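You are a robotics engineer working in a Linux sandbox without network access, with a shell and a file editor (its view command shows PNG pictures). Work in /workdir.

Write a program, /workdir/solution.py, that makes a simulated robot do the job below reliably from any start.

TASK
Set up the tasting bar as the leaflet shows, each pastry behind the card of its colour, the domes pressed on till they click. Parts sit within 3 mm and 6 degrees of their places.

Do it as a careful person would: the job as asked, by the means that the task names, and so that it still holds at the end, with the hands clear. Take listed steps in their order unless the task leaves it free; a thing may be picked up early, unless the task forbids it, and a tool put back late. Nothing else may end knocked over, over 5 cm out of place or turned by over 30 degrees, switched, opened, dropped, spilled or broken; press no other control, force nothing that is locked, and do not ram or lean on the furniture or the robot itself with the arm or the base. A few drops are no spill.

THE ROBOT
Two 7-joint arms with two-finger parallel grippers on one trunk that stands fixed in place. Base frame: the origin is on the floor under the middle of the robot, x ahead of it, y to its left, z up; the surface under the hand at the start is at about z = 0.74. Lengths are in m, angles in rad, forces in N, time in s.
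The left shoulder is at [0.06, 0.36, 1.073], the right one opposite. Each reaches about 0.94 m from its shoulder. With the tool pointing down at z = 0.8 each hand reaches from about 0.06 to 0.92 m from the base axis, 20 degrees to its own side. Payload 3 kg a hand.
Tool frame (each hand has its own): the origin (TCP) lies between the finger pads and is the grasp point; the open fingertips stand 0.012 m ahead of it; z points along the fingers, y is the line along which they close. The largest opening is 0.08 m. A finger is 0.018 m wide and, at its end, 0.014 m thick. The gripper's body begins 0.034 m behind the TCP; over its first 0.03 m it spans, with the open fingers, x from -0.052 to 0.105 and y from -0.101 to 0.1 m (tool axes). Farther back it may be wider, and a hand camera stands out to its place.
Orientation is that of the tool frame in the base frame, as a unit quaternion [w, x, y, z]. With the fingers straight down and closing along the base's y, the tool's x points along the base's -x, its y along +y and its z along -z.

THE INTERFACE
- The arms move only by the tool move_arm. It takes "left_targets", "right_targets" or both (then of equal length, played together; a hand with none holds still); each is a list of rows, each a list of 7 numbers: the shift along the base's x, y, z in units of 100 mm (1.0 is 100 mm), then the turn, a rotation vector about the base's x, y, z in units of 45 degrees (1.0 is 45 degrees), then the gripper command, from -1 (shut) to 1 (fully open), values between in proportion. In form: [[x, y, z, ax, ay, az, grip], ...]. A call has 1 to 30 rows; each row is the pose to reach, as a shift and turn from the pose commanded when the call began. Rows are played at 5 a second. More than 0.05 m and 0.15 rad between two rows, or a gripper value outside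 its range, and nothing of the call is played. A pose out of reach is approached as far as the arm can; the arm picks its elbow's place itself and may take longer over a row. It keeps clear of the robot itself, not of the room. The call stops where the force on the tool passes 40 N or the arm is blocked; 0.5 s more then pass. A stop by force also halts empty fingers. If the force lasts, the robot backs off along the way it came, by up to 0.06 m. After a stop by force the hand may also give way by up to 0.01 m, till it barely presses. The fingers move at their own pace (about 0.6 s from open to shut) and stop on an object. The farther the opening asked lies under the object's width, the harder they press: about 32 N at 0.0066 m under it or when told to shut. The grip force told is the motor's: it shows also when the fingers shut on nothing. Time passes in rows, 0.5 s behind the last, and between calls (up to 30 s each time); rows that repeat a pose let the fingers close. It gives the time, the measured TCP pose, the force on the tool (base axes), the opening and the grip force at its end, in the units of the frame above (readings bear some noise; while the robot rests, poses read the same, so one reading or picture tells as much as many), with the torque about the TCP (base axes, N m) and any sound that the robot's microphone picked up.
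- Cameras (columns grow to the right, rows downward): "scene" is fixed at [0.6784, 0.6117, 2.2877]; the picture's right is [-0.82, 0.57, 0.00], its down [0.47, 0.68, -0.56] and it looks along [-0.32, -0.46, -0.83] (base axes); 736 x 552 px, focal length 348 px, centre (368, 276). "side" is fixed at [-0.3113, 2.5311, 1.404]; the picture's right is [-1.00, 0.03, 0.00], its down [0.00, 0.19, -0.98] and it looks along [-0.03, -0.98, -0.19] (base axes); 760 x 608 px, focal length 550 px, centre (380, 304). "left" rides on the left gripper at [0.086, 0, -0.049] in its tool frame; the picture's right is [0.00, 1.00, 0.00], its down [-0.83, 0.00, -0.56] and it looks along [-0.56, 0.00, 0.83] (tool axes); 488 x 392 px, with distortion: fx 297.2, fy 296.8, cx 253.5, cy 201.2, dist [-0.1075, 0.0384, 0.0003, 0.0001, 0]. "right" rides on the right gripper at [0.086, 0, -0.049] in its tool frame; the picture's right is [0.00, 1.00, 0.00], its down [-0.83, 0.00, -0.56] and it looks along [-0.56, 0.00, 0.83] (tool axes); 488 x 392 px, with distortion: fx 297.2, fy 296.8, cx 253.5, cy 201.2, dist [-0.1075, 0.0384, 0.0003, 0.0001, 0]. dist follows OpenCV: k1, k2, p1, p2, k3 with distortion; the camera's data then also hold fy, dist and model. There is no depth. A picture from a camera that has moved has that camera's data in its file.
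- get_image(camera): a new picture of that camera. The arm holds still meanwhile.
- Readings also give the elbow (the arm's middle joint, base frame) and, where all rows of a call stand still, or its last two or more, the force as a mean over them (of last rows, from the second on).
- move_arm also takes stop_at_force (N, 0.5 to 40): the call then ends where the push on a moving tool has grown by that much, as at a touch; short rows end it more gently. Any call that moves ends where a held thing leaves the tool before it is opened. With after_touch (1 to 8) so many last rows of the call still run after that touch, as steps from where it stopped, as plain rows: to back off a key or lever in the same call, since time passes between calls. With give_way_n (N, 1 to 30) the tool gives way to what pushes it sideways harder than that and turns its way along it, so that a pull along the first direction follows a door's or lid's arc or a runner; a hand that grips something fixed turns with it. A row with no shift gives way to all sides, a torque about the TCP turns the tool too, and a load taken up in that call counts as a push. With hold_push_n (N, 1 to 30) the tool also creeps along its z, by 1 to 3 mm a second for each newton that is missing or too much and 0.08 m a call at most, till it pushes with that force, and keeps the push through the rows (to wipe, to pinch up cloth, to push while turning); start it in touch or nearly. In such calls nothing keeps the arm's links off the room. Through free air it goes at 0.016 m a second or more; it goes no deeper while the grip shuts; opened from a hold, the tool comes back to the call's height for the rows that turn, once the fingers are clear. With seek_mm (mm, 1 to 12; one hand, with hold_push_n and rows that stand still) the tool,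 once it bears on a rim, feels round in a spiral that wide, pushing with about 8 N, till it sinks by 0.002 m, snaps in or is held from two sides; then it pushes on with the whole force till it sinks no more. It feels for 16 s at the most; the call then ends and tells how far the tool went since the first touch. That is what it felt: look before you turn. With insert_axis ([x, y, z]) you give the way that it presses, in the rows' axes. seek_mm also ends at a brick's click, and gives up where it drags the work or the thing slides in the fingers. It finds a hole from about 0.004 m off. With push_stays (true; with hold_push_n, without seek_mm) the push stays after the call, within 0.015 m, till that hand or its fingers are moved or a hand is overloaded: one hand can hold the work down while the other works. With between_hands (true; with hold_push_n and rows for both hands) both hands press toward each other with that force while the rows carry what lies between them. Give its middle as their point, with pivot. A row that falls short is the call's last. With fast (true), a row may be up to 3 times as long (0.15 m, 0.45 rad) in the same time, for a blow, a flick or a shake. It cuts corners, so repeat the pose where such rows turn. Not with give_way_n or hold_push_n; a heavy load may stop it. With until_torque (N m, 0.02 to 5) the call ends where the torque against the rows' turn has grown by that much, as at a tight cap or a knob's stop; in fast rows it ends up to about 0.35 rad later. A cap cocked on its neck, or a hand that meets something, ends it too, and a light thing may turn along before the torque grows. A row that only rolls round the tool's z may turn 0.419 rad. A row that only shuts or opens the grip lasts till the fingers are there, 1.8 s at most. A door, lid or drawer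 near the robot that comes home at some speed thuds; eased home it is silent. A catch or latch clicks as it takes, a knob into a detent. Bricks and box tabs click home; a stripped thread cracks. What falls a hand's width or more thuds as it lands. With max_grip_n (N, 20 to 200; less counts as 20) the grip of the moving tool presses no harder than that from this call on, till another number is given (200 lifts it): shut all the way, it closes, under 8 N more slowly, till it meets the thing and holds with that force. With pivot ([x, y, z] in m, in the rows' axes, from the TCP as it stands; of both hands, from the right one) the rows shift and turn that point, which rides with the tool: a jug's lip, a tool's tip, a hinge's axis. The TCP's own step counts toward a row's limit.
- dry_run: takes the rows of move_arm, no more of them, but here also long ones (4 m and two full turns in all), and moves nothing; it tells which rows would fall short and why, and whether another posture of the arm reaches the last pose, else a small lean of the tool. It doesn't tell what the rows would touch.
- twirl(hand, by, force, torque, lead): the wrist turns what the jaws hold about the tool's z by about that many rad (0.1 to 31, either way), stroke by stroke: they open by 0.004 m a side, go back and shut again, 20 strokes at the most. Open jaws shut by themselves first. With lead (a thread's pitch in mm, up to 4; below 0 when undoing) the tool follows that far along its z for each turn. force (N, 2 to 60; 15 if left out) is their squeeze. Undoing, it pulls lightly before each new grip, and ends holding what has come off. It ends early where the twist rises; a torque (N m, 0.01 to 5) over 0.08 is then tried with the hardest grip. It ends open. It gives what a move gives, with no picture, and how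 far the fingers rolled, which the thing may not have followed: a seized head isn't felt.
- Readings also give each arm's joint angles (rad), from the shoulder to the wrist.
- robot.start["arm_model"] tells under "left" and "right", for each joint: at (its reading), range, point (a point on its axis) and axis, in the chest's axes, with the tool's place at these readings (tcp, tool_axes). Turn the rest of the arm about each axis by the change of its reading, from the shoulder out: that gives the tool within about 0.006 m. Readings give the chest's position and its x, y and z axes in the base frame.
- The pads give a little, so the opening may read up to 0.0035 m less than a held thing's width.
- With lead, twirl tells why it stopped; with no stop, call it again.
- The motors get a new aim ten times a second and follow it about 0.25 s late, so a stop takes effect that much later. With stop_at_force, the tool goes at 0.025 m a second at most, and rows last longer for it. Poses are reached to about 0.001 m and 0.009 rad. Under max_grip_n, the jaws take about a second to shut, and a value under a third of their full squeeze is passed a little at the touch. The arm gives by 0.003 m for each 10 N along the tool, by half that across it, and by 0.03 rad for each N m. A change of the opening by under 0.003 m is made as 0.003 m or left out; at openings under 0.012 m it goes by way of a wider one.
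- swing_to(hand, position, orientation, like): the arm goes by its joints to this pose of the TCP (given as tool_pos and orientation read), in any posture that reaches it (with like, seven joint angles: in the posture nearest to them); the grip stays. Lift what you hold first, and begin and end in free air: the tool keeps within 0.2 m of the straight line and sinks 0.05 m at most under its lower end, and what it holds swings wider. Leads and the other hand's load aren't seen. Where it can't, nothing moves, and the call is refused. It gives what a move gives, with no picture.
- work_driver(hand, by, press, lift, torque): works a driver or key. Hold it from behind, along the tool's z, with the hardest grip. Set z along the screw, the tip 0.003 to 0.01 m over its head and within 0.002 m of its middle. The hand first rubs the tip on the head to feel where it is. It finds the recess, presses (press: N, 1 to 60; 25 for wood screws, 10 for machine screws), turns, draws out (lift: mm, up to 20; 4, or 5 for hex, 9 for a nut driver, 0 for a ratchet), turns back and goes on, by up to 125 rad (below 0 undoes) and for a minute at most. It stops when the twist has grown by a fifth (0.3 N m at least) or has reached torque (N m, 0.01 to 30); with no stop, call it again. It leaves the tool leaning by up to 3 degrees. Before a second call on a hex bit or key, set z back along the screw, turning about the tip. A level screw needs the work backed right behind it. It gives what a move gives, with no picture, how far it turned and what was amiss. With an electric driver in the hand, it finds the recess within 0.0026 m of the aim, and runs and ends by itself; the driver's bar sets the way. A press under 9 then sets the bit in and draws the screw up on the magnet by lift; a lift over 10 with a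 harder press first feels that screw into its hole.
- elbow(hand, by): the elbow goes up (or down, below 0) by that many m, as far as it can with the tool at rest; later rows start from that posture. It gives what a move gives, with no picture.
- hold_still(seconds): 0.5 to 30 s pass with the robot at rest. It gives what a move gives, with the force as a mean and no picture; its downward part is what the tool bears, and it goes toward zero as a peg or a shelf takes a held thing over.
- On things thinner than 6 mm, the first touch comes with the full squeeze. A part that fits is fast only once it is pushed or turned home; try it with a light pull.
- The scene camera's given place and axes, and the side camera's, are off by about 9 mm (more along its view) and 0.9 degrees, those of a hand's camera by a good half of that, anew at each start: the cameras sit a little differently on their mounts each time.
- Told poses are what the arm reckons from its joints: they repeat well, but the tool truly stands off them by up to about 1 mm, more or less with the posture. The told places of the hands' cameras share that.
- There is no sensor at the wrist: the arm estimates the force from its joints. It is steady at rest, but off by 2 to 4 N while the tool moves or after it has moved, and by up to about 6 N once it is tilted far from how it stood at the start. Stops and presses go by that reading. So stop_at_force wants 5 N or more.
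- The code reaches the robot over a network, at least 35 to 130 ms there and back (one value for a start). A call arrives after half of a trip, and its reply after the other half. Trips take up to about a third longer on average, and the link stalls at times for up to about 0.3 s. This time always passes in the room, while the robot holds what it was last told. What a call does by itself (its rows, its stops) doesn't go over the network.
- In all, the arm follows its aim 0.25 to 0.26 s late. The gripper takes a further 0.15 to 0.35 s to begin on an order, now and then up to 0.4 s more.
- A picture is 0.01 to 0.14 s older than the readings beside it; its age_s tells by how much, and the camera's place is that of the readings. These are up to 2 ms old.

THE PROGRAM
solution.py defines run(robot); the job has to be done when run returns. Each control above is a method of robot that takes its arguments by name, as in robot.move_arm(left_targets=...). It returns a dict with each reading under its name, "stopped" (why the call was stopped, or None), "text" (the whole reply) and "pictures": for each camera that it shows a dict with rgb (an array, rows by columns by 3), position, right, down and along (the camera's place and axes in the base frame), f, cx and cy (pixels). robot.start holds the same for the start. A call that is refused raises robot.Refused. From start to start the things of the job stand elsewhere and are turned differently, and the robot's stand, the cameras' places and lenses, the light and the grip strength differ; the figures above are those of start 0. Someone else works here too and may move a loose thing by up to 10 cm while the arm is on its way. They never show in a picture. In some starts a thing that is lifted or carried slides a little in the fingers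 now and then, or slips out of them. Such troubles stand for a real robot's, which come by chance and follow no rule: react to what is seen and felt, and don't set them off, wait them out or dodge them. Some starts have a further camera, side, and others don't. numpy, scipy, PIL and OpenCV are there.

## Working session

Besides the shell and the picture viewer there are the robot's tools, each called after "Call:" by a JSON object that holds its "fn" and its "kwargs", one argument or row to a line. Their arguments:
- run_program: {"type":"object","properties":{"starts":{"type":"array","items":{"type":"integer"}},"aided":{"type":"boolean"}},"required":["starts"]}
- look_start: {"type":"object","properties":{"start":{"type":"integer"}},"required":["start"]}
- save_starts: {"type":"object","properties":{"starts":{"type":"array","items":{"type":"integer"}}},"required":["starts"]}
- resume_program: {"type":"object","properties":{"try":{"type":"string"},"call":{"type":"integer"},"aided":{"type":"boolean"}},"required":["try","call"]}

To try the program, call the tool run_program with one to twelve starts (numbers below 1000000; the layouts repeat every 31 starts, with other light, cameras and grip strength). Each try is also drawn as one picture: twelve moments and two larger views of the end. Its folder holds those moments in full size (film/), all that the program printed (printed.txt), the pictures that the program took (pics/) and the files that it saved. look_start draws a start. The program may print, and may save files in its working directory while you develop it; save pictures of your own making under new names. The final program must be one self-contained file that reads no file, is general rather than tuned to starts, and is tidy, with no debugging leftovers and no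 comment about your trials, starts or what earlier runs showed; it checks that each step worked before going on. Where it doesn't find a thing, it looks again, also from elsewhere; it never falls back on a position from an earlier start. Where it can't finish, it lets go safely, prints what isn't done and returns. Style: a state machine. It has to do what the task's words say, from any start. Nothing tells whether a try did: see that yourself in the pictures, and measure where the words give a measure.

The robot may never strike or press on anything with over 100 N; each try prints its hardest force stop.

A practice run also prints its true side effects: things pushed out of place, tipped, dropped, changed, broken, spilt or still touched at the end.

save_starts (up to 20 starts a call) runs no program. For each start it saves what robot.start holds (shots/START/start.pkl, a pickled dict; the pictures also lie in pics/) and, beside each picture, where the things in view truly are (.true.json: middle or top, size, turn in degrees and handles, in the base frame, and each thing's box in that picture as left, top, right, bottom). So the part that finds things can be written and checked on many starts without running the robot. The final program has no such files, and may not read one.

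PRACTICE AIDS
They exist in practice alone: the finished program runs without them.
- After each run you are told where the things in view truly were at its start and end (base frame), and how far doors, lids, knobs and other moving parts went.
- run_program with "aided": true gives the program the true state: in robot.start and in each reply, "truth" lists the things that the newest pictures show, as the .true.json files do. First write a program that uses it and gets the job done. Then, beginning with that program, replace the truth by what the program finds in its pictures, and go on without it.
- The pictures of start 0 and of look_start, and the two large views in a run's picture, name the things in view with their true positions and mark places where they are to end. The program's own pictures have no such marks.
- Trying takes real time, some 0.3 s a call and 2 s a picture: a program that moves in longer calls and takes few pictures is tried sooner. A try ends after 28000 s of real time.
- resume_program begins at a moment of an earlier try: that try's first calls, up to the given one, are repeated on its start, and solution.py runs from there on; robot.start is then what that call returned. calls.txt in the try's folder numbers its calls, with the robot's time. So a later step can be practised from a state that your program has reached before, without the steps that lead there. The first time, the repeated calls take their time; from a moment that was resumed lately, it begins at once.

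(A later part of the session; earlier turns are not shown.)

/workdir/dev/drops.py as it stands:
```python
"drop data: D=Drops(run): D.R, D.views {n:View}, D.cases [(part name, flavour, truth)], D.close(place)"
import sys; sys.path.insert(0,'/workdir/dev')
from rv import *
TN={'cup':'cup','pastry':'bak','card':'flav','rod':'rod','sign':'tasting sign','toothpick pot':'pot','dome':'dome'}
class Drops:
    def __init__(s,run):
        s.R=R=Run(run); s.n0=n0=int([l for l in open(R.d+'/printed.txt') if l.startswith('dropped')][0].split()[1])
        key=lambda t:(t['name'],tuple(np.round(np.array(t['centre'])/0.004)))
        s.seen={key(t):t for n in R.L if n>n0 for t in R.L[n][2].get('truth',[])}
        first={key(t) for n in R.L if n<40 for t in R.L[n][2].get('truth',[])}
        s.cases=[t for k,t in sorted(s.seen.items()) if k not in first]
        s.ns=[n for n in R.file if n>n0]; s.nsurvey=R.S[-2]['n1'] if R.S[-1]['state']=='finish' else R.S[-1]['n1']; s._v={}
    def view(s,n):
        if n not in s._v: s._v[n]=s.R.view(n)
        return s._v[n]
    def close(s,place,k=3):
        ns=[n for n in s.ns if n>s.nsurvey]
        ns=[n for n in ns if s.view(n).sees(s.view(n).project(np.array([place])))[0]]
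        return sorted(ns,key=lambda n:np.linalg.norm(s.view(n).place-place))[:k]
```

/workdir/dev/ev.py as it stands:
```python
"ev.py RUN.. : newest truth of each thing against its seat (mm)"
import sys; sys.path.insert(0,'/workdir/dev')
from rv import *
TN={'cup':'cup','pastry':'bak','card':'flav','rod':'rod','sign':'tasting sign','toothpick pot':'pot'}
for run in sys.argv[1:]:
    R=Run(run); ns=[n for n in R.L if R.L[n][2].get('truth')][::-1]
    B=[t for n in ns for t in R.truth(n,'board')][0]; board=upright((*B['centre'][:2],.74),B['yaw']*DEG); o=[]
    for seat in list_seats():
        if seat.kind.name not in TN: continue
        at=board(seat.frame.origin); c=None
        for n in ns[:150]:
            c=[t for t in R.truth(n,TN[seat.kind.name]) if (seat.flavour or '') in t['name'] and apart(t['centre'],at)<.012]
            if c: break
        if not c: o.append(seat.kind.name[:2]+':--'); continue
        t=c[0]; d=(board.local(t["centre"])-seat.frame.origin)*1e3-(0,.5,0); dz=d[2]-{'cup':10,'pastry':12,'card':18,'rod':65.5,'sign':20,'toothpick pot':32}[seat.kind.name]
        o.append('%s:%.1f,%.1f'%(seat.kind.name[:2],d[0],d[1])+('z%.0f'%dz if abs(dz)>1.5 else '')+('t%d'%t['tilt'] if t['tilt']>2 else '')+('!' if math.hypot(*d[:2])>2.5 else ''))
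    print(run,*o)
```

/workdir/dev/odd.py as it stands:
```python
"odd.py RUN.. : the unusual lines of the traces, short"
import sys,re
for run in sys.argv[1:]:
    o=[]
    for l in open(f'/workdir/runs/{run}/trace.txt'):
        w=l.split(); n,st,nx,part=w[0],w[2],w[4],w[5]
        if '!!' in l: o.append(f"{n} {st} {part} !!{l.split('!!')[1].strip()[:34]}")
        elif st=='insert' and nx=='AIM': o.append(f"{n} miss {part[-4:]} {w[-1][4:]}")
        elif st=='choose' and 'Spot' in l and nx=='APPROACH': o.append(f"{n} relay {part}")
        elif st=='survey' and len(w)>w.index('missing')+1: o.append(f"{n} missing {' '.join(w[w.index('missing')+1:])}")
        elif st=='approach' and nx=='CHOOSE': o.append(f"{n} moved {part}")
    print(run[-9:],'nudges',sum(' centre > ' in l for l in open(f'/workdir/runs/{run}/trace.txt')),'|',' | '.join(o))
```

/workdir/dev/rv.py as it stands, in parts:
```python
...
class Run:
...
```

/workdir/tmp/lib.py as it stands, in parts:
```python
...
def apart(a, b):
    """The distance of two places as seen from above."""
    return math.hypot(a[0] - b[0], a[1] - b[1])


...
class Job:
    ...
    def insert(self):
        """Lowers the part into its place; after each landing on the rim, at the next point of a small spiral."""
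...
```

```bash
cd /workdir; python3 dev/odd.py 042_start{32,34,36,53,54,59} | cut -c1-700; python3 dev/ev.py 042_start{32,34,36,53,54,59} | cut -c1-400; cat dev/rv.py | head -40; cat tmp/rd.py
```

```text
2_start32 nudges 7 | 201 relay rod | 262 relay rod | 395 miss dome 24.0 | 538 miss card 31.3
2_start34 nudges 2 | 68 miss cup 24.3 | 224 aim purple_pastry !!slipped out | 283 relay purple_pastry | 567 grasp yellow_card !!not between the fingers
2_start36 nudges 4 | 247 relay rod | 497 miss card 31.6 | 502 miss card 32.0 | 507 miss card 31.9 | 512 miss card 31.3 | 517 miss card 32.6 | 546 miss card 31.4 | 551 miss card 31.0
2_start53 nudges 3 | 65 miss cup 26.5 | 283 aim dome !!the pastry has shifted | 351 moved dome | 392 carry dome !!slipped out | 484 moved dome | 491 grasp dome !!slipped out | 599 miss dome 22.4 | 604 miss dome 22.5 | 637 miss card 31.5 | 642 miss card 32.3 | 676 moved brown_card | 708 relay rod | 731 moved purple_card | 762 moved toothpick_pot | 838 moved sign
2_start54 nudges 4 | 121 relay rod | 144 relay rod | 167 moved cup | 473 miss card 31.8 | 478 miss card 32.4
2_start59 nudges 0 | 168 relay rod | 242 relay rod
042_start32 cu:-0.0,1.0 cu:-1.0,0.0 cu:-1.0,1.0 cu:0.0,-0.0 pa:1.0,2.0 pa:-1.0,1.0 pa:1.0,-0.0 pa:1.0,1.0 ca:-0.0,-0.0 ca:-1.0,1.0t3 ca:0.0,1.0t5 ca:0.0,1.0t5 to:-1.0,-0.0 ro:0.0,0.0 ro:0.0,0.0 si:0.0,-1.0z3
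042_start34 cu:-1.1,1.6 cu:-0.0,1.5 cu:-1.0,0.5 cu:-0.9,-0.6 pa:-0.1,1.6 pa:-0.1,0.5 pa:-1.0,-0.5 pa:1.1,0.3 ca:-0.8,2.6t5! ca:-0.8,-0.5t4 ca:-0.7,0.4 ca:-0.6,-0.7 to:-- ro:-0.2,1.3 ro:0.0,-0.2 si:0.9,0.0z2
042_start36 cu:-1.2,-0.7 cu:-1.1,-0.6 cu:-1.0,0.5 cu:0.1,0.7 pa:-1.1,-1.6 pa:-0.1,0.5 pa:-1.0,0.5 pa:0.0,1.7 ca:0.6,-0.6t5 ca:0.7,-1.5 ca:0.8,-1.5t4 ca:-0.2,0.6 to:-0.8,0.6 ro:-1.0,-1.2 ro:-0.8,0.3 si:-1.9,-0.0z2
042_start53 cu:-0.0,0.5 cu:-1.0,-0.2 cu:-0.0,1.2 cu:0.0,-0.4 pa:-0.1,2.5 pa:-2.0,-0.2 pa:1.0,2.2 pa:0.0,0.6 ca:-0.1,0.5t3 ca:-0.1,-0.2 ca:-0.1,0.2 ca:0.9,-0.4t3 to:1.0,0.9 ro:0.0,0.3 ro:0.0,0.8 si:1.0,0.0z3
042_start54 cu:-0.3,1.4 cu:-0.2,1.5 cu:1.0,0.6 cu:0.1,-0.3 pa:-0.3,1.4 pa:-1.1,0.4 pa:-0.1,1.6 pa:0.1,-0.3 ca:-0.6,2.3t5 ca:-1.4,1.3t3 ca:-0.2,-0.5 ca:-1.1,-0.5 to:-0.7,-1.4 ro:-0.1,0.8 ro:0.3,-0.7 si:-0.9,0.0z3
042_start59 cu:-0.3,-0.1 cu:-0.2,0.3 cu:-0.0,0.8 cu:0.1,1.2 pa:0.7,-0.1 pa:-0.1,-0.7 pa:-1.2,2.7! pa:0.1,1.2 ca:0.3,-0.2t4 ca:0.4,0.2t4 ca:-0.4,0.6t4 ca:0.8,1.1t5 to:0.4,0.5 ro:-1.0,-0.9 ro:-0.6,0.1 si:0.2,-0.9z2
"Replay helpers for v2 logs: R=Run(name); R.view(n) = View of the get_image call n; R.scene(n) = scene as known before call n; R.state(n)"
import sys; sys.path.insert(0,'/workdir/dev')
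from runs import *
G=lib(); globals().update(G)
class Run:
    def __init__(s,run):
        s.run=run; s.d=f'/workdir/runs/{run}'; s.L={}; s.rd={}; s.file={}; rd=None; keep(s.d)
        fs=iter(sorted([f for f in glob.glob(s.d+'/pix/*.png') if not os.path.basename(f).startswith('000')],key=lambda f:int(os.path.basename(f).split('_')[0])))
        for n,name,kw,r in log(run,False):
            if 'left_tool_pos' in r: rd=r
            s.L[n]=(name,kw,r); s.rd[n]=rd
            if name=='get_image': s.file[n]=next(fs,None)
        s.S=[]
        with open(s.d+'/scenes.pkl','rb') as f:
            while True:
                try: s.S.append(pickle.load(f))
                except EOFError: break
        if os.path.exists(s.d+'/parent.pkl'):
            P=pickle.load(open(s.d+'/parent.pkl','rb')); s.S=[dict(P['first'],n0=-2,n1=-1),dict(P['x'],n0=-1,n1=0)]+s.S
            s.L[0][2].setdefault('arm_model',P['arm_model']); s.L[0][2].setdefault('chest position',P['chest'])
        s.cams={}
        for h,c in s.S[-1]['cams'].items():
            cam=Camera.__new__(Camera); cam.seat=Frame(*c[0]); cam.correction=c[1]; cam.table_tint=c[2]; s.cams[h]=cam
    def view(s,n):
        name,kw,r=s.L[n]; h=kw['camera']; p=dict(r['pictures'][h]); p['rgb']=cv2.imread(s.file[n])[:,:,::-1].copy()
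        return View(p,s.cams[h],s.rd[n][h+'_grip_width'])
    def state(s,n): return next(x for x in s.S if x['n0']<n<=x['n1'])
    def before(s,n): return s.S[max(0,s.S.index(s.state(n))-1)] if False else s.S[max(0,[i for i,x in enumerate(s.S) if x['n0']<n<=x['n1']][0]-1)]
    def scene(s,n,after=False):
        x=s.state(n) if after else s.before(n); sc=Scene(); F=lambda f:f and Frame(*f); sc.board=F(x['board']); sc.leaflet=F(x['leaflet'])
        for p,(f,k) in zip(sc.parts,x['parts']): p.frame=F(f); p.offset=np.zeros(3); p.seat=None if k is None else sc.seats[k]
        sc.trodden=[np.array(f[0]) for f,k in s.S[0]['parts'] if f]; sc.note_holders(); return sc
    def looks(s,state=None,kind=None):
        names=[p.name for p in Scene().parts]
        return [n for n in s.file if n<=s.S[-1]['n1'] and (state is None or s.state(n)['state'] in state) and (kind is None or s.state(n)['part'] is not None and names[s.state(n)['part']] in kind)]
    def truth(s,n,name): return [t for t in s.L[n][2].get('truth',[]) if name in t['name']]
def show(ims,cols,scale=1.0,labels=None): sheet(ims,'/workdir/tmp/a.png',cols,scale,labels or ['']*len(ims))
class FakeArm(Arm):
    pose=None
def fake_arms(R):
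"rd.py RUN a b: readings of the acting hand"
import sys; sys.path.insert(0,'/workdir/dev')
from rv import *
R=Run(sys.argv[1])
for a,b in zip(sys.argv[2::2],sys.argv[3::2]):
  for n in range(int(a),int(b)+1):
    name,kw,r=R.L[n]
    if name!='move_arm': continue
    h='left' if 'left_targets' in kw else 'right'; T=np.array(kw[h+'_targets'])
    f=Frame(r[h+'_tool_pos'],Rotation.from_quat(np.roll(r[h+'_orientation'],-1)).as_matrix())
    print(n,h[0],len(T),np.round(T[-1,:3]*100,1),np.round(np.array(r[h+'_tool_pos'])*1e3,1),np.round(tool_pose(f,0)[3:]/DEG,1),np.round(r[h+'_ft_force'],1),'w%.1f'%(r[h+'_grip_width']*1e3),(r['stopped'] or '')[:14])
  print()
```

```bash
cd /workdir; grep -n "pastry" runs/042_start32/trace.txt | cut -c1-200; ls runs/042_start32
```

```text
34:144 207 choose > APPROACH yellow_pastry l cost 7 yaw 40>40 pitch -20 Seat
35:144 214 approach > GRASP yellow_pastry l M(0.5,0.7 0.92 92)
36:148 224 grasp > CARRY yellow_pastry l M(0.2,0.2 0.75 75) H(0.0,0.0 p0.0 y0.0 0.66 61)
37:156 228 carry > AIM yellow_pastry l
38:158 232 aim > INSERT yellow_pastry l H(0.0,0.0 p0.0 y0.0 0.68 63) B(-0.5,-0.2 0.92 91) H(0.0,0.0 p0.0 y0.0 0.38 35) B(-0.7,0.5 0.95 57)
39:162 235 insert > RELEASE yellow_pastry l
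40:164 238 release > CHECK yellow_pastry l
41:166 238 check > CHOOSE yellow_pastry l B(-0.3,0.1 0.93 98) M(1.5,0.1 0.97 73)
42:167 238 choose > CENTRE yellow_pastry l cost 3 yaw -50>-50 pitch 0 Seat
43:167 251 centre > RELEASE yellow_pastry l B(0.0,-0.0 0.93 171)
44:175 254 release > CHECK yellow_pastry l
45:177 254 check > CHOOSE yellow_pastry l B(0.2,-0.2 0.90 167) Rpa(0.6,-0.0 0.96 73)
46:178 254 choose > APPROACH brown_pastry l cost 11 yaw -60>-70 pitch -20 Seat
47:178 260 approach > GRASP brown_pastry l M(0.5,-0.1 0.81 81)
48:182 271 grasp > CARRY brown_pastry l M(-0.1,0.1 0.65 65) H(0.0,0.0 p0.0 y0.0 0.18 7)
49:190 276 carry > AIM brown_pastry l
50:192 280 aim > INSERT brown_pastry l H(0.0,0.0 p0.0 y0.0 0.62 55) B(0.4,0.1 0.95 83) H(0.0,0.0 p0.0 y0.0 0.61 54) B(0.3,0.1 0.93 74)
51:196 284 insert > RELEASE brown_pastry l
52:198 287 release > CHECK brown_pastry l
53:200 287 check > CHOOSE brown_pastry l B(0.1,-0.0 0.93 101) M(0.8,-1.3 0.83 63)
62:225 320 choose > APPROACH green_pastry l cost 8 yaw -40>-80 pitch -20 Seat
63:225 325 approach > GRASP green_pastry l M(0.2,0.3 0.96 96)
64:229 337 grasp > CARRY green_pastry l M(0.5,-0.2 0.78 78) H(0.0,0.0 p0.0 y0.0 0.16 6)
65:238 341 carry > AIM green_pastry l
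66:240 345 aim > INSERT green_pastry l H(0.0,0.0 p0.0 y0.0 0.03 1) B(0.5,-0.2 0.95 113) H(0.0,0.0 p0.0 y0.0 0.00 0) B(0.7,0.0 0.97 86)
67:244 348 insert > RELEASE green_pastry l
68:246 351 release > CHECK green_pastry l
69:248 351 check > CHOOSE green_pastry l B(0.5,-0.0 0.98 150) M(1.0,-1.7 0.92 70)
70:249 351 choose > CENTRE green_pastry l cost 3 yaw -0>-0 pitch 0 Seat
71:249 368 centre > RELEASE green_pastry l B(-0.1,-0.1 0.97 113)
72:259 371 release > CHECK green_pastry l
73:261 371 check > CHOOSE green_pastry l B(0.1,-0.0 0.97 111) Rpa(1.0,-0.2 0.99 76)
82:285 402 choose > APPROACH purple_pastry l cost 9 yaw -210>-210 pitch 28 Seat
83:285 412 approach > GRASP purple_pastry l M(-1.1,0.7 0.85 85)
84:290 422 grasp > CARRY purple_pastry l M(-0.1,0.1 0.74 74) H(0.0,-2.1 p0.0 y0.0 0.85 76)
85:298 426 carry > AIM purple_pastry l
86:300 430 aim > INSERT purple_pastry l H(0.0,0.0 p0.0 y0.0 0.88 78) B(-0.8,-0.9 0.86 107) H(0.0,0.0 p0.0 y0.0 0.93 84) B(-0.5,-0.8 0.82 69)
87:304 433 insert > RELEASE purple_pastry l
88:306 436 release > CHECK purple_pastry l
89:308 436 check > CHOOSE purple_pastry l B(-0.2,-0.5 0.85 132) M(0.1,-1.7 0.67 54)
90:309 436 choose > CENTRE purple_pastry l cost 3 yaw -200>-200 pitch 0 Seat
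91:309 438 centre > CHOOSE purple_pastry l
92:310 438 choose > CENTRE purple_pastry l cost 3 yaw -200>-200 pitch 0 Seat
93:310 438 centre > CHOOSE purple_pastry l
94:310 438 choose > CENTRE purple_pastry l cost 3 yaw -200>-200 pitch 0 Seat
95:310 438 centre > CHOOSE purple_pastry l
96:310 438 choose > CENTRE purple_pastry l cost 3 yaw -200>-200 pitch 0 Seat
97:310 438 centre > CHOOSE purple_pastry l
98:310 438 choose > CENTRE purple_pastry l cost 3 yaw -200>-200 pitch 0 Seat
99:310 438 centre > CHOOSE purple_pastry l
calls.txt
film
film.png
log.pkl
pix
printed.txt
scenes.pkl
solution.py
trace.txt
```

```bash
cd /workdir; cat > tmp/gw.py <<'E'
"gw.py RUN a b: grip readings"
import sys; sys.path.insert(0,'/workdir/dev')
from rv import *
R=Run(sys.argv[1])
for a,b in zip(sys.argv[2::2],sys.argv[3::2]):
  for n in range(int(a),int(b)+1):
    name,kw,r=R.L[n]
    if name!='move_arm':
        if name=='get_image': print(n,'img',[(t['name'][:6],np.round(np.array(t['centre'])*1e3).astype(int).tolist(),t.get('tilt')) for t in r.get('truth',[]) if 'bakpia' in t['name'] and apart(t['centre'],R.rd[n][kw['camera']+'_tool_pos'])<.03])
        continue
    h='left' if 'left_targets' in kw else 'right'; T=np.array(kw[h+'_targets'])
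    print(n,h[0],np.round(np.array(r[h+'_tool_pos'])*1e3,1),np.round(r[h+'_ft_force'],1),'ask',sorted(set(np.round((T[:,6]+1)*40,1))),'w%.1f'%(r[h+'_grip_width']*1e3),'F',r[h+'_grasp_force'],(r['stopped'] or '')[:30],r.get('heard',''))
  print()
E
python3 tmp/gw.py 042_start32 184 200 292 309 | sed 's/np.float64//g'; grep -rh "broken" runs/*/printed.txt | sort | uniq -c | head
```

```text
184 l [884.6 232.4 773.8] [-0.5  2.  -0.1] ask [(56.0)] w56.1 F 0.0  
185 img [('brown ', [884, 232, 756], 0)]
186 l [883.8 231.5 773.6] [-1.4  2.2 -1.2] ask [(56.0)] w56.1 F 0.0  
187 l [883.8 231.4 773.5] [-1.6  2.3 -1.4] ask [(40.5)] w39.9 F 0.0  
188 l [884.6 231.8 771.9] [-2.6  1.4  2.4] ask [(35.2), (36.5)] w35.6 F 2.5  
189 l [883.8 231.4 799.1] [ 0.   2.7 -1.5] ask [(36.5)] w35.6 F 1.5  
190 img [('brown ', [884, 232, 783], 0)]
192 l [619.5 -38.8 860.8] [-1.2  2.3  0.8] ask [(36.5)] w35.6 F 2.0  
193 img [('brown ', [619, -39, 845], 0)]
194 l [620.2 -40.3 857.9] [-2.1  3.3  0.1] ask [(36.5)] w35.6 F 2.2  
195 l [620.8 -40.8 822.1] [-1.3  1.7  0.3] ask [(36.5)] w35.6 F 2.6  
196 img [('brown ', [621, -41, 806], 0)]
197 l [621.2 -40.6 813.4] [-1.4  2.4  0. ] ask [(36.5)] w35.6 F 2.5  
198 l [620.5 -40.9 801.7] [-0.4  2.   0.6] ask [(36.5)] w35.6 F 1.8  
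199 l [620.5 -40.9 801.7] [-0.3  2.1  0.9] ask [(45.5)] w45.5 F 0.0  
200 l [620.2 -40.5 861.6] [-1.2  3.5 -2.6] ask [(45.5)] w45.5 F 0.1  

292 l [885.3 112.5 774.2] [-1.3  3.9 -0.1] ask [(56.0)] w55.8 F 0.0  
293 img [('purple', [886, 112, 756], 0)]
294 l [885.3 112.9 773.6] [-0.6  3.1 -0.8] ask [(56.0)] w55.8 F 0.0  
295 l [885.3 112.9 773.7] [-0.8  2.9 -0.8] ask [(40.5)] w40.9 F 0.0  
296 l [885.1 112.8 769.8] [-1.9  0.3  0.4] ask [(35.2), (36.5)] w36.3 F 0.1  
297 l [885.1 112.6 799.9] [-1.   3.2 -2.4] ask [(36.5)] w36.3 F 0.7  
298 img [('purple', [886, 112, 786], 0)]
300 l [619.   38.8 861.1] [ 1.3  3.6 -0.4] ask [(36.5)] w36.3 F 0.7  
301 img [('purple', [620, 38, 847], 0)]
302 l [619.2  40.8 858.4] [-0.4  2.4  0.1] ask [(36.5)] w36.3 F 0.2  
303 l [619.3  39.6 822. ] [-0.8  4.6 -0.5] ask [(36.5)] w36.3 F 0.5  
304 img [('purple', [620, 39, 808], 0)]
305 l [619.6  40.3 814.3] [-3.   2.1 -0.5] ask [(36.5)] w36.3 F 0.6  
306 l [619.4  40.1 802. ] [-0.3  1.4 -1.3] ask [(36.5)] w36.3 F 0.3  
307 l [619.4  40.1 802. ] [-0.2  1.6 -1. ] ask [(45.5)] w45.2 F 0.0  
308 l [619.5  40.3 861.1] [-0.8  3.  -1.5] ask [(45.5)] w45.2 F 0.1  
309 img [('purple', [620, 38, 779], 0)]
```

```bash
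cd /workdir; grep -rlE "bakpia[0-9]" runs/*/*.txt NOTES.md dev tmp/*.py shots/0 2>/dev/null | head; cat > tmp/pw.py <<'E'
"all pastry closings in whole runs"
import sys, glob, pickle, re, numpy as np
def load(d):
    f=open(d+'/log.pkl','rb')
    while True:
        try: yield pickle.load(f)
        except EOFError: return
for d in sorted(sum([glob.glob('/workdir/runs/%s_start*'%r) for r in sys.argv[1:]],[])):
    o=[]; L=list(load(d))
    for k,(i,name,kw,r) in enumerate(L):
        if name!='move_arm': continue
        h='left' if 'left_targets' in kw else 'right'; T=(np.array(kw[h+'_targets'])[:,6]+1)*40
        if len(T)==4 and abs(T[0]-35.2)<1.1 and T[3]>T[0]:
            p=L[k-1][3]; n=L[k+1][3]
            o.append('%d:%.1f>%.1f/%.1f,%.1f dz%.1f'%(i,p[h+'_grip_width']*1e3,r[h+'_grip_width']*1e3,r[h+'_grasp_force'],n[h+'_grasp_force'],(p[h+'_tool_pos'][2]-r[h+'_tool_pos'][2])*1e3))
    print(d[-11:].replace('_start','_'),' | '.join(o))
E
python3 tmp/pw.py 033 035 042
```

```text
NOTES.md
033_45 154:40.6>36.3/2.5,2.4 dz2.3 | 197:41.2>35.7/2.9,2.3 dz1.5 | 220:40.6>36.3/2.9,1.7 dz2.6 | 243:40.0>35.7/2.3,1.8 dz2.5
033_46 153:40.3>35.8/1.8,1.4 dz3.0 | 176:40.8>36.6/0.0,0.5 dz4.2 | 210:40.5>36.2/1.7,1.8 dz2.1 | 243:40.2>35.7/1.3,1.4 dz3.5
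033_47 155:40.8>36.7/0.5,0.5 dz3.5 | 178:40.8>36.7/0.0,0.8 dz4.5 | 214:40.2>35.9/1.3,1.0 dz2.6 | 237:40.8>35.1/1.4,1.3 dz2.2
033_48 154:40.7>35.5/2.1,1.5 dz1.3 | 187:41.1>35.5/2.1,1.3 dz1.7 | 210:40.7>35.5/1.5,1.0 dz3.3 | 233:40.3>35.9/1.6,1.4 dz2.1
033_49 163:41.6>37.0/2.3,1.3 dz1.9 | 186:40.8>36.2/1.4,0.9 dz2.4 | 276:41.3>33.8/4.6,0.1 dz3.8 | 341:40.8>36.2/2.1,1.6 dz3.1
033_51 227:41.6>36.5/2.0,0.9 dz2.4 | 255:40.8>36.7/0.1,0.1 dz4.2 | 326:40.8>35.4/2.2,1.8 dz1.7 | 360:42.1>35.9/1.3,1.5 dz2.7 | 383:40.2>37.3/1.0,1.2 dz3.3
035_10 225:40.8>35.8/3.1,2.3 dz2.1 | 344:40.0>35.6/2.3,1.4 dz1.6 | 414:40.0>36.0/0.2,0.9 dz4.1 | 485:40.6>36.0/1.4,1.0 dz3.2 | 556:40.2>35.2/2.7,1.5 dz2.8 | 591:40.2>35.8/2.0,1.5 dz2.3
/035_2 328:41.0>36.1/1.3,1.8 dz2.1 | 374:41.4>36.9/1.7,1.0 dz3.3 | 446:40.7>34.2/2.2,3.1 dz2.4 | 479:41.4>36.9/0.6,1.6 dz3.0 | 514:41.4>36.5/1.9,0.8 dz2.9 | 587:40.7>36.1/1.7,1.4 dz2.1
035_46 327:40.0>35.5/2.3,1.4 dz3.2 | 1853:40.6>36.0/1.6,0.9 dz3.8 | 1963:40.6>35.4/1.9,1.9 dz2.5 | 1996:40.5>36.2/2.5,1.2 dz2.6
/035_7 301:40.7>35.9/1.1,1.2 dz3.4 | 347:40.5>35.9/2.2,1.2 dz2.2 | 419:40.3>35.9/1.2,0.6 dz4.0 | 462:40.5>35.9/1.3,1.0 dz1.9 | 614:40.5>36.5/6.0,1.0 dz4.3 | 686:40.9>35.3/2.0,1.8 dz3.4
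042_32 154:40.3>36.0/1.7,1.9 dz1.1 | 188:39.9>35.6/2.5,1.5 dz1.6 | 235:40.9>36.3/1.0,0.6 dz4.3 | 296:40.9>36.3/0.1,0.7 dz3.9
042_34 159:40.3>36.6/1.5,1.2 dz2.8 | 187:40.5>35.5/1.7,1.2 dz2.7 | 220:40.5>36.6/0.1,0.7 dz3.3 | 296:39.9>35.5/2.5,1.4 dz2.7 | 319:40.5>35.2/2.2,1.5 dz2.0 | 355:40.1>35.9/2.3,1.5 dz2.3
042_36 154:40.3>35.6/1.3,1.3 dz3.7 | 177:40.7>36.3/1.8,1.3 dz3.4 | 220:40.7>36.7/0.7,1.0 dz4.3 | 281:40.3>35.6/1.3,0.9 dz3.5
042_53 159:39.9>35.7/1.7,1.8 dz1.5 | 182:41.6>36.3/1.7,1.7 dz1.5 | 205:40.7>36.3/2.1,1.2 dz2.4 | 241:39.5>35.9/2.1,1.1 dz3.5
042_54 209:40.7>36.3/2.3,1.9 dz3.1 | 258:41.2>35.7/1.7,1.2 dz3.4 | 291:40.5>36.1/2.0,1.0 dz2.5 | 324:40.7>36.3/1.9,2.9 dz3.2
042_59 155:41.6>36.2/1.7,1.4 dz2.9 | 205:40.7>35.5/1.9,2.3 dz2.5 | 228:40.4>36.0/2.2,1.2 dz3.2 | 279:41.9>35.4/1.6,1.2 dz2.7
```

```bash
cd /workdir; python3 tmp/gw.py 042_start32 151 156 172 176 233 238 256 260 | sed 's/np.float64//g'; cat tmp/pp.py | head -20
```

```text
151 img [('yellow', [883, 292, 756], 0)]
152 l [883.1 292.5 774. ] [-2.1  0.8  0.4] ask [(56.0)] w55.4 F 0.0  
153 l [883.1 292.4 774.1] [-2.1  0.6  0.3] ask [(40.5)] w40.3 F 0.0  
154 l [883.4 292.  773. ] [-2.7  0.7  2.9] ask [(35.2), (36.5)] w36.0 F 1.7  
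155 l [883.2 292.7 800.3] [-2.2  1.  -2.5] ask [(36.5)] w36.0 F 1.9  
156 img [('yellow', [883, 292, 784], 0)]

172 l [620.  116.8 816.2] [-2.7  3.  -0.8] ask [(52.0)] w51.8 F 0.0  
173 l [620.  117.2 799.7] [-0.9  0.4  3.3] ask [(52.0)] w51.8 F 0.1 stopped in row 10 (left hand): 
174 l [620.  117.4 795.8] [-0.2  0.3  1.6] ask [(52.0)] w51.8 F 0.1  
175 l [620.  117.3 796. ] [-0.5  0.4  1.5] ask [(38.2)] w38.0 F 0.5  
176 l [620.  117.3 796. ] [-0.4  0.5  1.6] ask [(47.2)] w46.9 F 0.1  

233 l [885.  171.9 774.1] [-0.5  2.8 -0.6] ask [(56.0)] w55.8 F 0.1  
234 l [885.  171.9 774.3] [-0.1  3.  -0.4] ask [(40.5)] w40.9 F 0.1  
235 l [884.9 171.9 770. ] [-0.3  3.8  0. ] ask [(35.2), (36.5)] w36.3 F 1.0  
236 l [885.1 172.2 800.2] [ 0.9  2.6 -3.6] ask [(36.5)] w36.3 F 0.6  
237 img [('green ', [886, 172, 786], 0)]
238 l [885.1 172.2 800. ] [ 0.9  2.6 -3.4] ask [(33.5)] w34.0 F 1.8  

256 img [('green ', [621, 193, 779], 0)]
257 l [620.6 196.4 816.8] [-0.2 -0.8  1.2] ask [(52.0)] w52.1 F 0.0  
258 l [620.5 195.  796.3] [-0.4 -0.2  1.3] ask [(52.0)] w52.1 F 0.0  
259 l [620.5 195.  796.3] [-0.5 -0.2  1.3] ask [(38.2)] w38.3 F 1.0  
260 l [620.5 195.  796.3] [-0.5 -0.3  1.3] ask [(47.2)] w47.2 F 0.0  

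"pp.py cols scale RUN:call[:partindex] .. : pictures with the believed outline"
import sys; sys.path.insert(0,'/workdir/dev')
from drops import *
ims=[];lab=[];Rs={}
for a in sys.argv[3:]:
    run,n,*k=a.split(':'); n=int(n); R=Rs.setdefault(run,None) or Run(run); Rs[run]=R
    n=min(m for m in R.file if m>=n); v=R.view(n); x=R.state(n); sc=R.scene(n); p=sc.parts[int(k[0]) if k else x['part']]; b=R.before(n)
    f=v.tool@Frame(*b['held']) if b['held'] and not k else p.frame
    ims.append(draw(v,p.outline(f.local(v.place)),f,1) if f else bgr(v)); lab.append(str(n))
show(ims,int(sys.argv[1]),float(sys.argv[2]),lab)
```

```bash
cd /workdir; python3 tmp/pp.py 4 0.8 042_start32:156 042_start32:190 042_start32:237 042_start32:298 042_start32:167 042_start32:201 042_start32:249 042_start32:309
```

```text
(no output)
```

View /workdir/tmp/a.png

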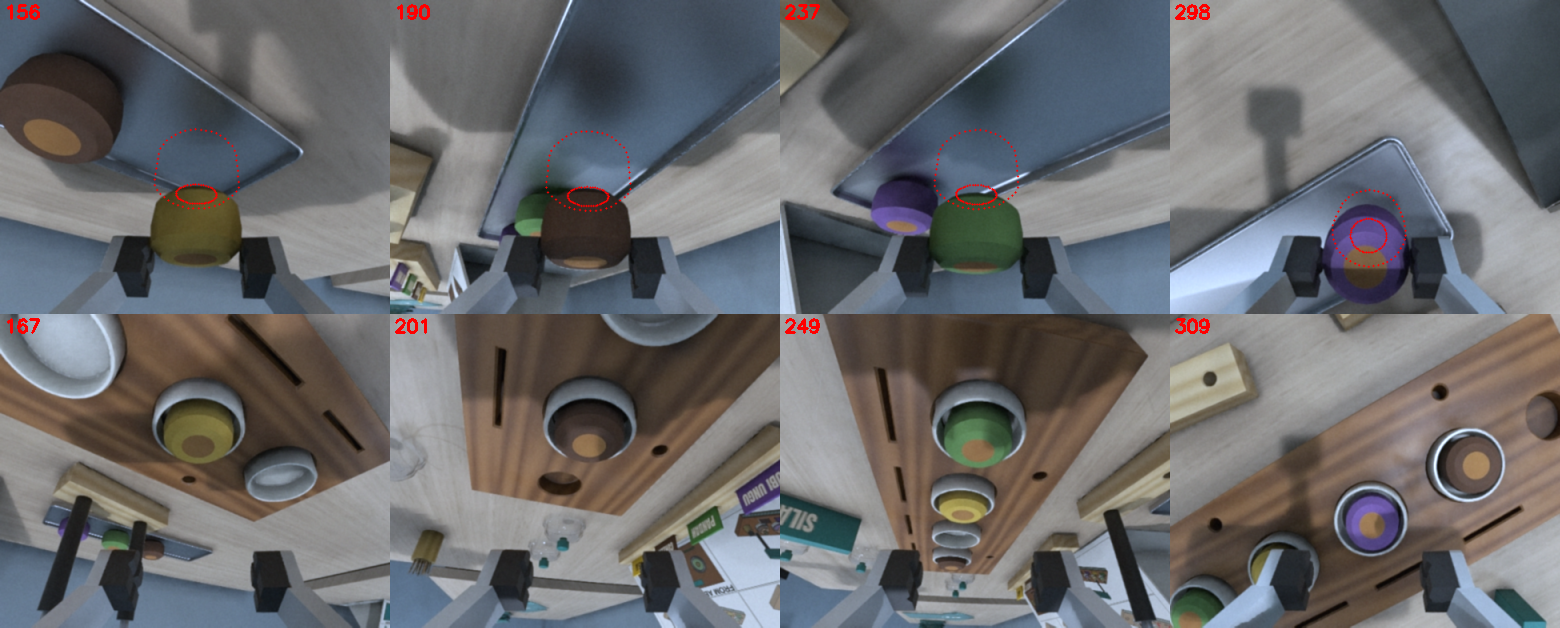

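```bash
cd /workdir; ls runs | grep -E "^0(1[5-9]|2[01])" | tr '\n' ' '; echo; tail -45 runs/021_start0/solution.py | head -5; diff <(cat dev/exp_e.py) /dev/null | head -70; ls tmp/ov*; cat tmp/ov5.py 2>/dev/null | head -40; grep -n "61[0-9] " runs/035_start7/trace.txt | cut -c1-150 | head
```

```text
015_start0 015_start31 015_start62 015_start93 016_start0 016_start31 016_start62 016_start93 017_start0 017_start62 017_start93 018_start0 018_start31 018_start62 018_start93 019_start0 019_start124 019_start155 019_start62 020_start124 020_start155 020_start62 021_start0 021_start124 021_start155 
        t=link.readings['t']
        r=link.call('move_arm',left_targets=[[0,0,dz*10*min(1,(k+1)/2),0,0,0,g(w)] for k,w in enumerate(ws)],**o); L.asked_opening=ws[-1]
        seen.append((L.opening*1e3,bool(r['stopped']),r['t']-t))
    def w1(): go([.0405]*3,.004); go([.0352,.0352,.0365,.0365],-.004); go([.0365])
    def w2(): go([.0405]*3); go([.0352,.0365,.0365]); go([.0365])
1,22d0
< def run(robot):
<     link=Link(robot); L,R=Arm(link,'left'),Arm(link,'right')
<     L.move(L.park)
<     g=lambda w:2*w/.08-1
<     def go(ws,dz=0,**o):
<         t=link.readings['t']
<         r=link.call('move_arm',left_targets=[[0,0,dz*10*min(1,(k+1)/2),0,0,0,g(w)] for k,w in enumerate(ws)],**o); L.asked_opening=ws[-1]
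<         seen.append((L.opening*1e3,bool(r['stopped']),r['t']-t))
<     def w1(): go([.0405]*3,.004); go([.0352,.0352,.0365,.0365],-.004); go([.0365])
<     def w2(): go([.0405]*3); go([.0352,.0365,.0365]); go([.0365])
<     for (x,y),v in zip([(.82,.29),(.818,.41),(.821,.23),(.819,.35)],(w1,w2,w1,w2)):
<         p=pose_at((x,y,.7674),70*DEG); L.set_opening(.056,max_grip_n=20)
<         L.move(raised(L.pose,max(0,.84-L.pose[2])),raised(p,.07)); L.lower(p,5)
<         res=[]
<         for i in range(25):
<             seen=[]; v(); res.append((min(s[0] for s in seen),L.opening*1e3,float(L.read('grasp_force')),any(s[1] for s in seen),seen[2][2]>1.05,seen[1][2]))
<             if i in (0,12):
<                 st=L.move(raised(p,.06),raised(p,.06)+[-.1,0,0,.5,0,0],raised(p,.06),raised(p,.002))
<                 if st: print('carry',st[:60])
<                 L.move(p)
<         a=np.array(res,float); print(v.__name__,'min',*np.round(np.sort(a[:,0])[[0,1,12]],1),'w',*np.round(np.sort(a[:,1])[[0,12,-2,-1]],1),'g',*np.round(np.sort(a[:,2])[[0,12,-1]],1),'stops',a[:,3].sum(),'late',a[:,4].sum(),'dt',*np.round(np.sort(a[:,5])[[12,-3,-2,-1]],1))
<     L.set_opening(.056); L.move(raised(L.pose,.07))
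tmp/ov.py
tmp/ov0.png
tmp/ov12.png
tmp/ov16.png
tmp/ov2.py
tmp/ov3.py
tmp/ov4.png
tmp/ov4.py
tmp/ov5.py
tmp/ov8.png
import sys; sys.path.insert(0,'/workdir/dev')
from runs import *
for run in sys.argv[1:]:
    L=[x for x in log(run,False) if x[1]=='move_arm']; print(run)
    f=lambda i:'%s>%.1f/%.1f(%.1f)%s'%(','.join(dict.fromkeys('%.1f'%((x[6]+1)*40) for x in L[i][2]['left_targets'])),L[i][3]['left_grip_width']*1e3,L[i][3]['left_grasp_force'],L[i][3]['t']-L[i-1][3]['t'],'*' if L[i][3]['stopped'] else '')
    for i in range(6,len(L)-2):
        if abs((L[i][2]['left_targets'][0][6]+1)*40-40.5)<.01:
            if min(L[i+1][3]['left_grip_width'],L[i+2][3]['left_grip_width'])<.032 or max(L[i+1][3]['left_grasp_force'],L[i+2][3]['left_grasp_force'])>9: print('  ',L[i][0],f(i),f(i+1),f(i+2))
65:421 610 carry > AIM purple_pastry l
66:423 614 aim > INSERT purple_pastry l H(0.0,0.0 p0.0 y0.0 0.49 42) B(-0.6,0.7 0.88 105) H(0.0,0.0 p0.0 y0.0 0.56 48) B(-0.6,1.2 0.68 50)
67:427 618 insert > RELEASE purple_pastry l
164:1102 1612 finish > DONE dome l
```

```bash
cd /workdir; awk '$1>=590 && $1<=720' runs/035_start7/trace.txt | cut -c1-150; python3 tmp/ov5.py 020_start{124,155,62} 021_start{0,124,155} | cut -c1-200; cat runs/02[01]_start*/printed.txt | grep -v carry | cut -c1-120; grep -n "def v[0-9]\|def w[0-9]" runs/020_start62/solution.py runs/019_start0/solution.py runs/018_start0/solution.py | cut -c1-220
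```

```text
597 882 release > CHECK brown_pastry r
599 882 check > CHOOSE brown_pastry r B(-0.2,-0.7 0.75 115) Rpa(0.2,-0.5 0.96 74)
600 882 choose > APPROACH yellow_pastry l cost 6 yaw 20>31 pitch -20 Seat
600 897 approach > GRASP yellow_pastry l M(0.7,0.5 0.94 94)
608 908 grasp > CARRY yellow_pastry l M(0.2,0.2 0.70 70) H(0.0,0.0 p0.0 y0.0 0.21 8)
620 980 survey > CHOOSE yellow_pastry l Rcu(-0.4,0.5 0.98 253) Rpa(1.6,0.5 0.98 296) Rpa(1.2,-0.0 0.88 271) Rpa(-0.2,-0.3 0.90 278) missing 
673 980 choose > APPROACH yellow_pastry l cost 5 yaw 0>1 pitch 0 Seat
673 1011 approach > GRASP yellow_pastry l M(0.4,0.1 0.95 95)
680 1022 grasp > CARRY yellow_pastry l M(0.3,0.0 0.86 86) H(0.0,0.0 p0.0 y0.0 0.43 37)
688 1025 carry > AIM yellow_pastry l
690 1029 aim > INSERT yellow_pastry l H(0.0,0.0 p0.0 y0.0 0.55 47) B(-0.8,0.6 0.80 93) H(0.0,0.0 p0.0 y0.0 0.43 38) B(-0.4,0.9 0.66 44)
694 1033 insert > RELEASE yellow_pastry l
696 1036 release > CHECK yellow_pastry l
698 1036 check > CHOOSE yellow_pastry l B(-0.8,0.7 0.85 112) M(0.3,1.4 0.99 76)
699 1036 choose > CENTRE yellow_pastry l cost 3 yaw -39>-39 pitch 0 Seat
699 1046 centre > RELEASE yellow_pastry l B(-0.1,0.6 0.84 119)
706 1050 release > CHECK yellow_pastry l
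708 1050 check > CHOOSE yellow_pastry l B(-0.3,0.8 0.90 130) Rpa(0.1,0.8 0.97 76)
709 1050 choose > APPROACH dome r cost 1 yaw 0>1 pitch 0 Seat
709 1060 approach > GRASP dome r M(-0.2,-0.7 1.00 41)
715 1069 grasp > CARRY dome r M(0.0,-0.1 1.00 42) H(0.0,0.0 p0.0 y0.0 0.77 59)
020_start124
   11 40.5>40.6/0.2(1.2) 34.9,36.2>36.7/0.3(1.9) 36.2>29.7/8.8(1.3)
   86 40.5>40.6/0.2(1.2) 34.9,36.2>36.4/2.2(1.7) 36.2>29.4/8.8(1.3)
   92 40.5>40.6/0.0(1.7) 34.9,36.2>36.7/1.1(1.4) 36.2>29.4/8.8(1.3)
   149 40.5>40.6/0.1(1.1) 35.0,36.4>37.1/0.2(1.5) 36.4>30.8/12.3(0.7)*
   173 40.5>40.6/0.1(1.6) 35.0,36.4>33.6/20.4(2.0) 36.4>36.4/1.6(1.3)
   254 40.5>39.9/0.1(1.2) 35.4,36.7>29.7/8.4(1.5) 36.7>37.1/0.0(0.8)
   266 40.5>40.6/0.0(1.2) 34.9,36.2>36.7/0.4(1.8) 36.2>29.7/9.5(1.5)
   302 40.5>40.6/0.1(1.2) 35.0,36.4>31.8/15.1(1.7) 36.4>36.7/1.5(1.3)
   308 40.5>40.9/0.1(1.2) 35.0,36.4>37.1/1.2(1.5) 36.4>29.7/9.1(1.3)
   320 40.5>40.6/0.1(1.2) 35.0,36.4>37.1/1.4(1.5) 36.4>32.2/16.7(0.6)*
   329 40.5>40.6/0.0(1.2) 35.0,36.4>37.1/1.1(1.5) 36.4>29.7/9.3(1.1)*
   359 40.5>40.9/0.0(1.2) 35.0,36.4>29.7/9.0(2.2) 36.4>36.7/0.0(0.8)
020_start155
   68 40.5>40.5/0.0(1.1) 35.0,36.3>36.7/0.1(1.7) 36.3>31.6/15.3(1.2)
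   101 40.5>40.8/0.0(1.2) 35.0,36.4>35.4/27.5(1.7) 36.4>36.5/0.6(1.2)
   161 40.5>40.8/0.0(1.2) 35.0,36.4>37.0/0.2(1.5) 36.4>29.4/7.6(1.4)
   230 40.5>40.5/0.1(1.2) 35.0,36.3>29.7/10.5(1.9) 36.3>36.2/0.1(0.7)
   368 40.5>40.8/0.0(1.2) 35.0,36.4>36.7/0.8(1.5) 36.4>29.2/7.8(1.5)
020_start62
   53 40.5>40.5/0.1(1.2) 35.0,36.3>37.0/1.4(1.7) 36.3>33.4/26.7(0.6)*
021_start0
   87 40.5>40.6/0.1(2.0) 35.2,36.5>37.1/7.9(2.3) 36.5>31.2/14.3(0.5)*
021_start124
   10 40.5>40.9/0.1(1.2) 35.2,36.5>36.7/0.6(1.9) 36.5>36.0/22.2(1.4)
021_start155
w1 min 29.4 29.4 36.7 w 29.4 36.7 37.1 37.1 g 0.0 2.1 8.8 stops 1.0 late 8.0
w2 min 30.8 33.6 36.4 w 30.8 36.7 37.1 37.1 g 0.1 1.3 12.3 stops 1.0 late 2.0
w1 min 29.7 29.7 36.7 w 29.7 36.7 37.4 37.4 g 0.0 2.0 9.5 stops 1.0 late 4.0
w2 min 29.7 29.7 36.7 w 29.7 36.7 37.1 37.4 g 0.0 1.9 16.7 stops 2.0 late 11.0
w1 min 31.6 34.6 36.5 w 31.6 36.5 37.0 37.0 g 0.0 1.8 15.3 stops 0.0 late 7.0
w2 min 29.4 35.4 36.5 w 29.4 36.5 37.0 37.0 g 0.0 0.7 7.6 stops 0.0 late 9.0
w1 min 29.7 35.9 36.5 w 35.9 36.5 36.7 36.7 g 0.0 1.3 2.4 stops 0.0 late 2.0
w2 min 29.2 34.8 36.5 w 29.2 36.7 36.7 37.0 g 0.0 0.6 7.8 stops 0.0 late 6.0
w1 min 33.4 35.9 36.3 w 33.4 36.3 36.9 36.9 g 0.0 1.1 26.7 stops 1.0 late 2.0
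w2 min 35.9 35.9 36.5 w 35.9 36.5 36.7 36.7 g 0.1 0.7 1.5 stops 0.0 late 0.0
w1 min 35.9 36.1 36.5 w 35.9 36.7 37.0 37.0 g 0.0 1.9 3.0 stops 0.0 late 0.0
w2 min 36.3 36.3 36.5 w 36.3 36.7 36.9 36.9 g 0.1 1.9 2.8 stops 0.0 late 0.0
w1 min 35.1 35.1 35.9 w 35.1 35.9 36.7 37.1 g 0.0 1.7 2.5 stops 0.0 late 0.0 dt 1.4 1.9 1.9 2.2
w2 min 31.2 35.1 35.5 w 31.2 35.5 37.1 37.1 g 0.0 0.6 14.3 stops 1.0 late 0.0 dt 1.6 2.3 2.3 2.7
w1 min 35.1 35.1 35.9 w 35.1 35.9 36.7 37.1 g 0.5 2.0 3.3 stops 0.0 late 0.0 dt 1.4 1.8 1.9 2.3
w2 min 35.1 35.1 35.5 w 35.1 35.5 37.1 37.1 g 0.0 0.8 1.6 stops 0.0 late 0.0 dt 1.6 2.2 2.3 2.3
w1 min 35.3 35.3 35.7 w 35.3 36.0 36.7 37.1 g 0.0 1.7 22.2 stops 0.0 late 2.0 dt 1.4 1.9 1.9 1.9
w2 min 35.3 35.3 35.7 w 35.3 35.7 37.4 37.4 g 0.0 1.3 2.5 stops 0.0 late 0.0 dt 1.6 2.1 2.1 2.2
w1 min 35.3 35.3 35.3 w 35.3 35.3 35.3 35.3 g 0.0 0.1 0.2 stops 0.0 late 0.0 dt 1.4 1.4 1.4 1.5
w2 min 35.0 35.3 36.0 w 35.0 36.0 36.7 37.4 g 0.1 1.2 2.1 stops 0.0 late 0.0 dt 1.5 1.9 2.1 2.3
w1 min 35.1 35.1 35.9 w 35.1 35.9 36.7 37.0 g 0.3 1.1 2.6 stops 0.0 late 2.0 dt 1.4 1.9 1.9 1.9
w2 min 35.4 35.4 36.2 w 35.4 36.2 36.7 37.0 g 0.0 0.5 2.9 stops 0.0 late 0.0 dt 1.8 2.2 2.3 2.3
w1 min 35.4 35.4 35.9 w 35.4 35.9 37.0 37.3 g 0.9 1.8 2.9 stops 0.0 late 2.0 dt 1.4 1.8 1.9 1.9
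w2 min 34.8 34.8 35.1 w 34.8 35.1 35.6 35.6 g 0.0 0.1 0.6 stops 0.0 late 0.0 dt 1.5 1.6 1.6 1.6
runs/020_start62/solution.py:1509:    def w1():
runs/020_start62/solution.py:1511:    def w2():
runs/019_start0/solution.py:1509:    def w1(): go([.0405]*3,.002); go([.0354],-.002); go([.0354])
runs/019_start0/solution.py:1510:    def w2(): go([.0405]*3,.002); go([.035,.0355],-.002); go([.0355])
runs/018_start0/solution.py:1508:    def v1(): go([.040]*3); go([.034,.0352,.0352]); go([.0352]*3)
runs/018_start0/solution.py:1509:    def v2():
runs/018_start0/solution.py:1511:    def v3():
runs/018_start0/solution.py:1513:    def v4(): go([.046]*3); go([.0365]*2); go([.0365]*3)
```

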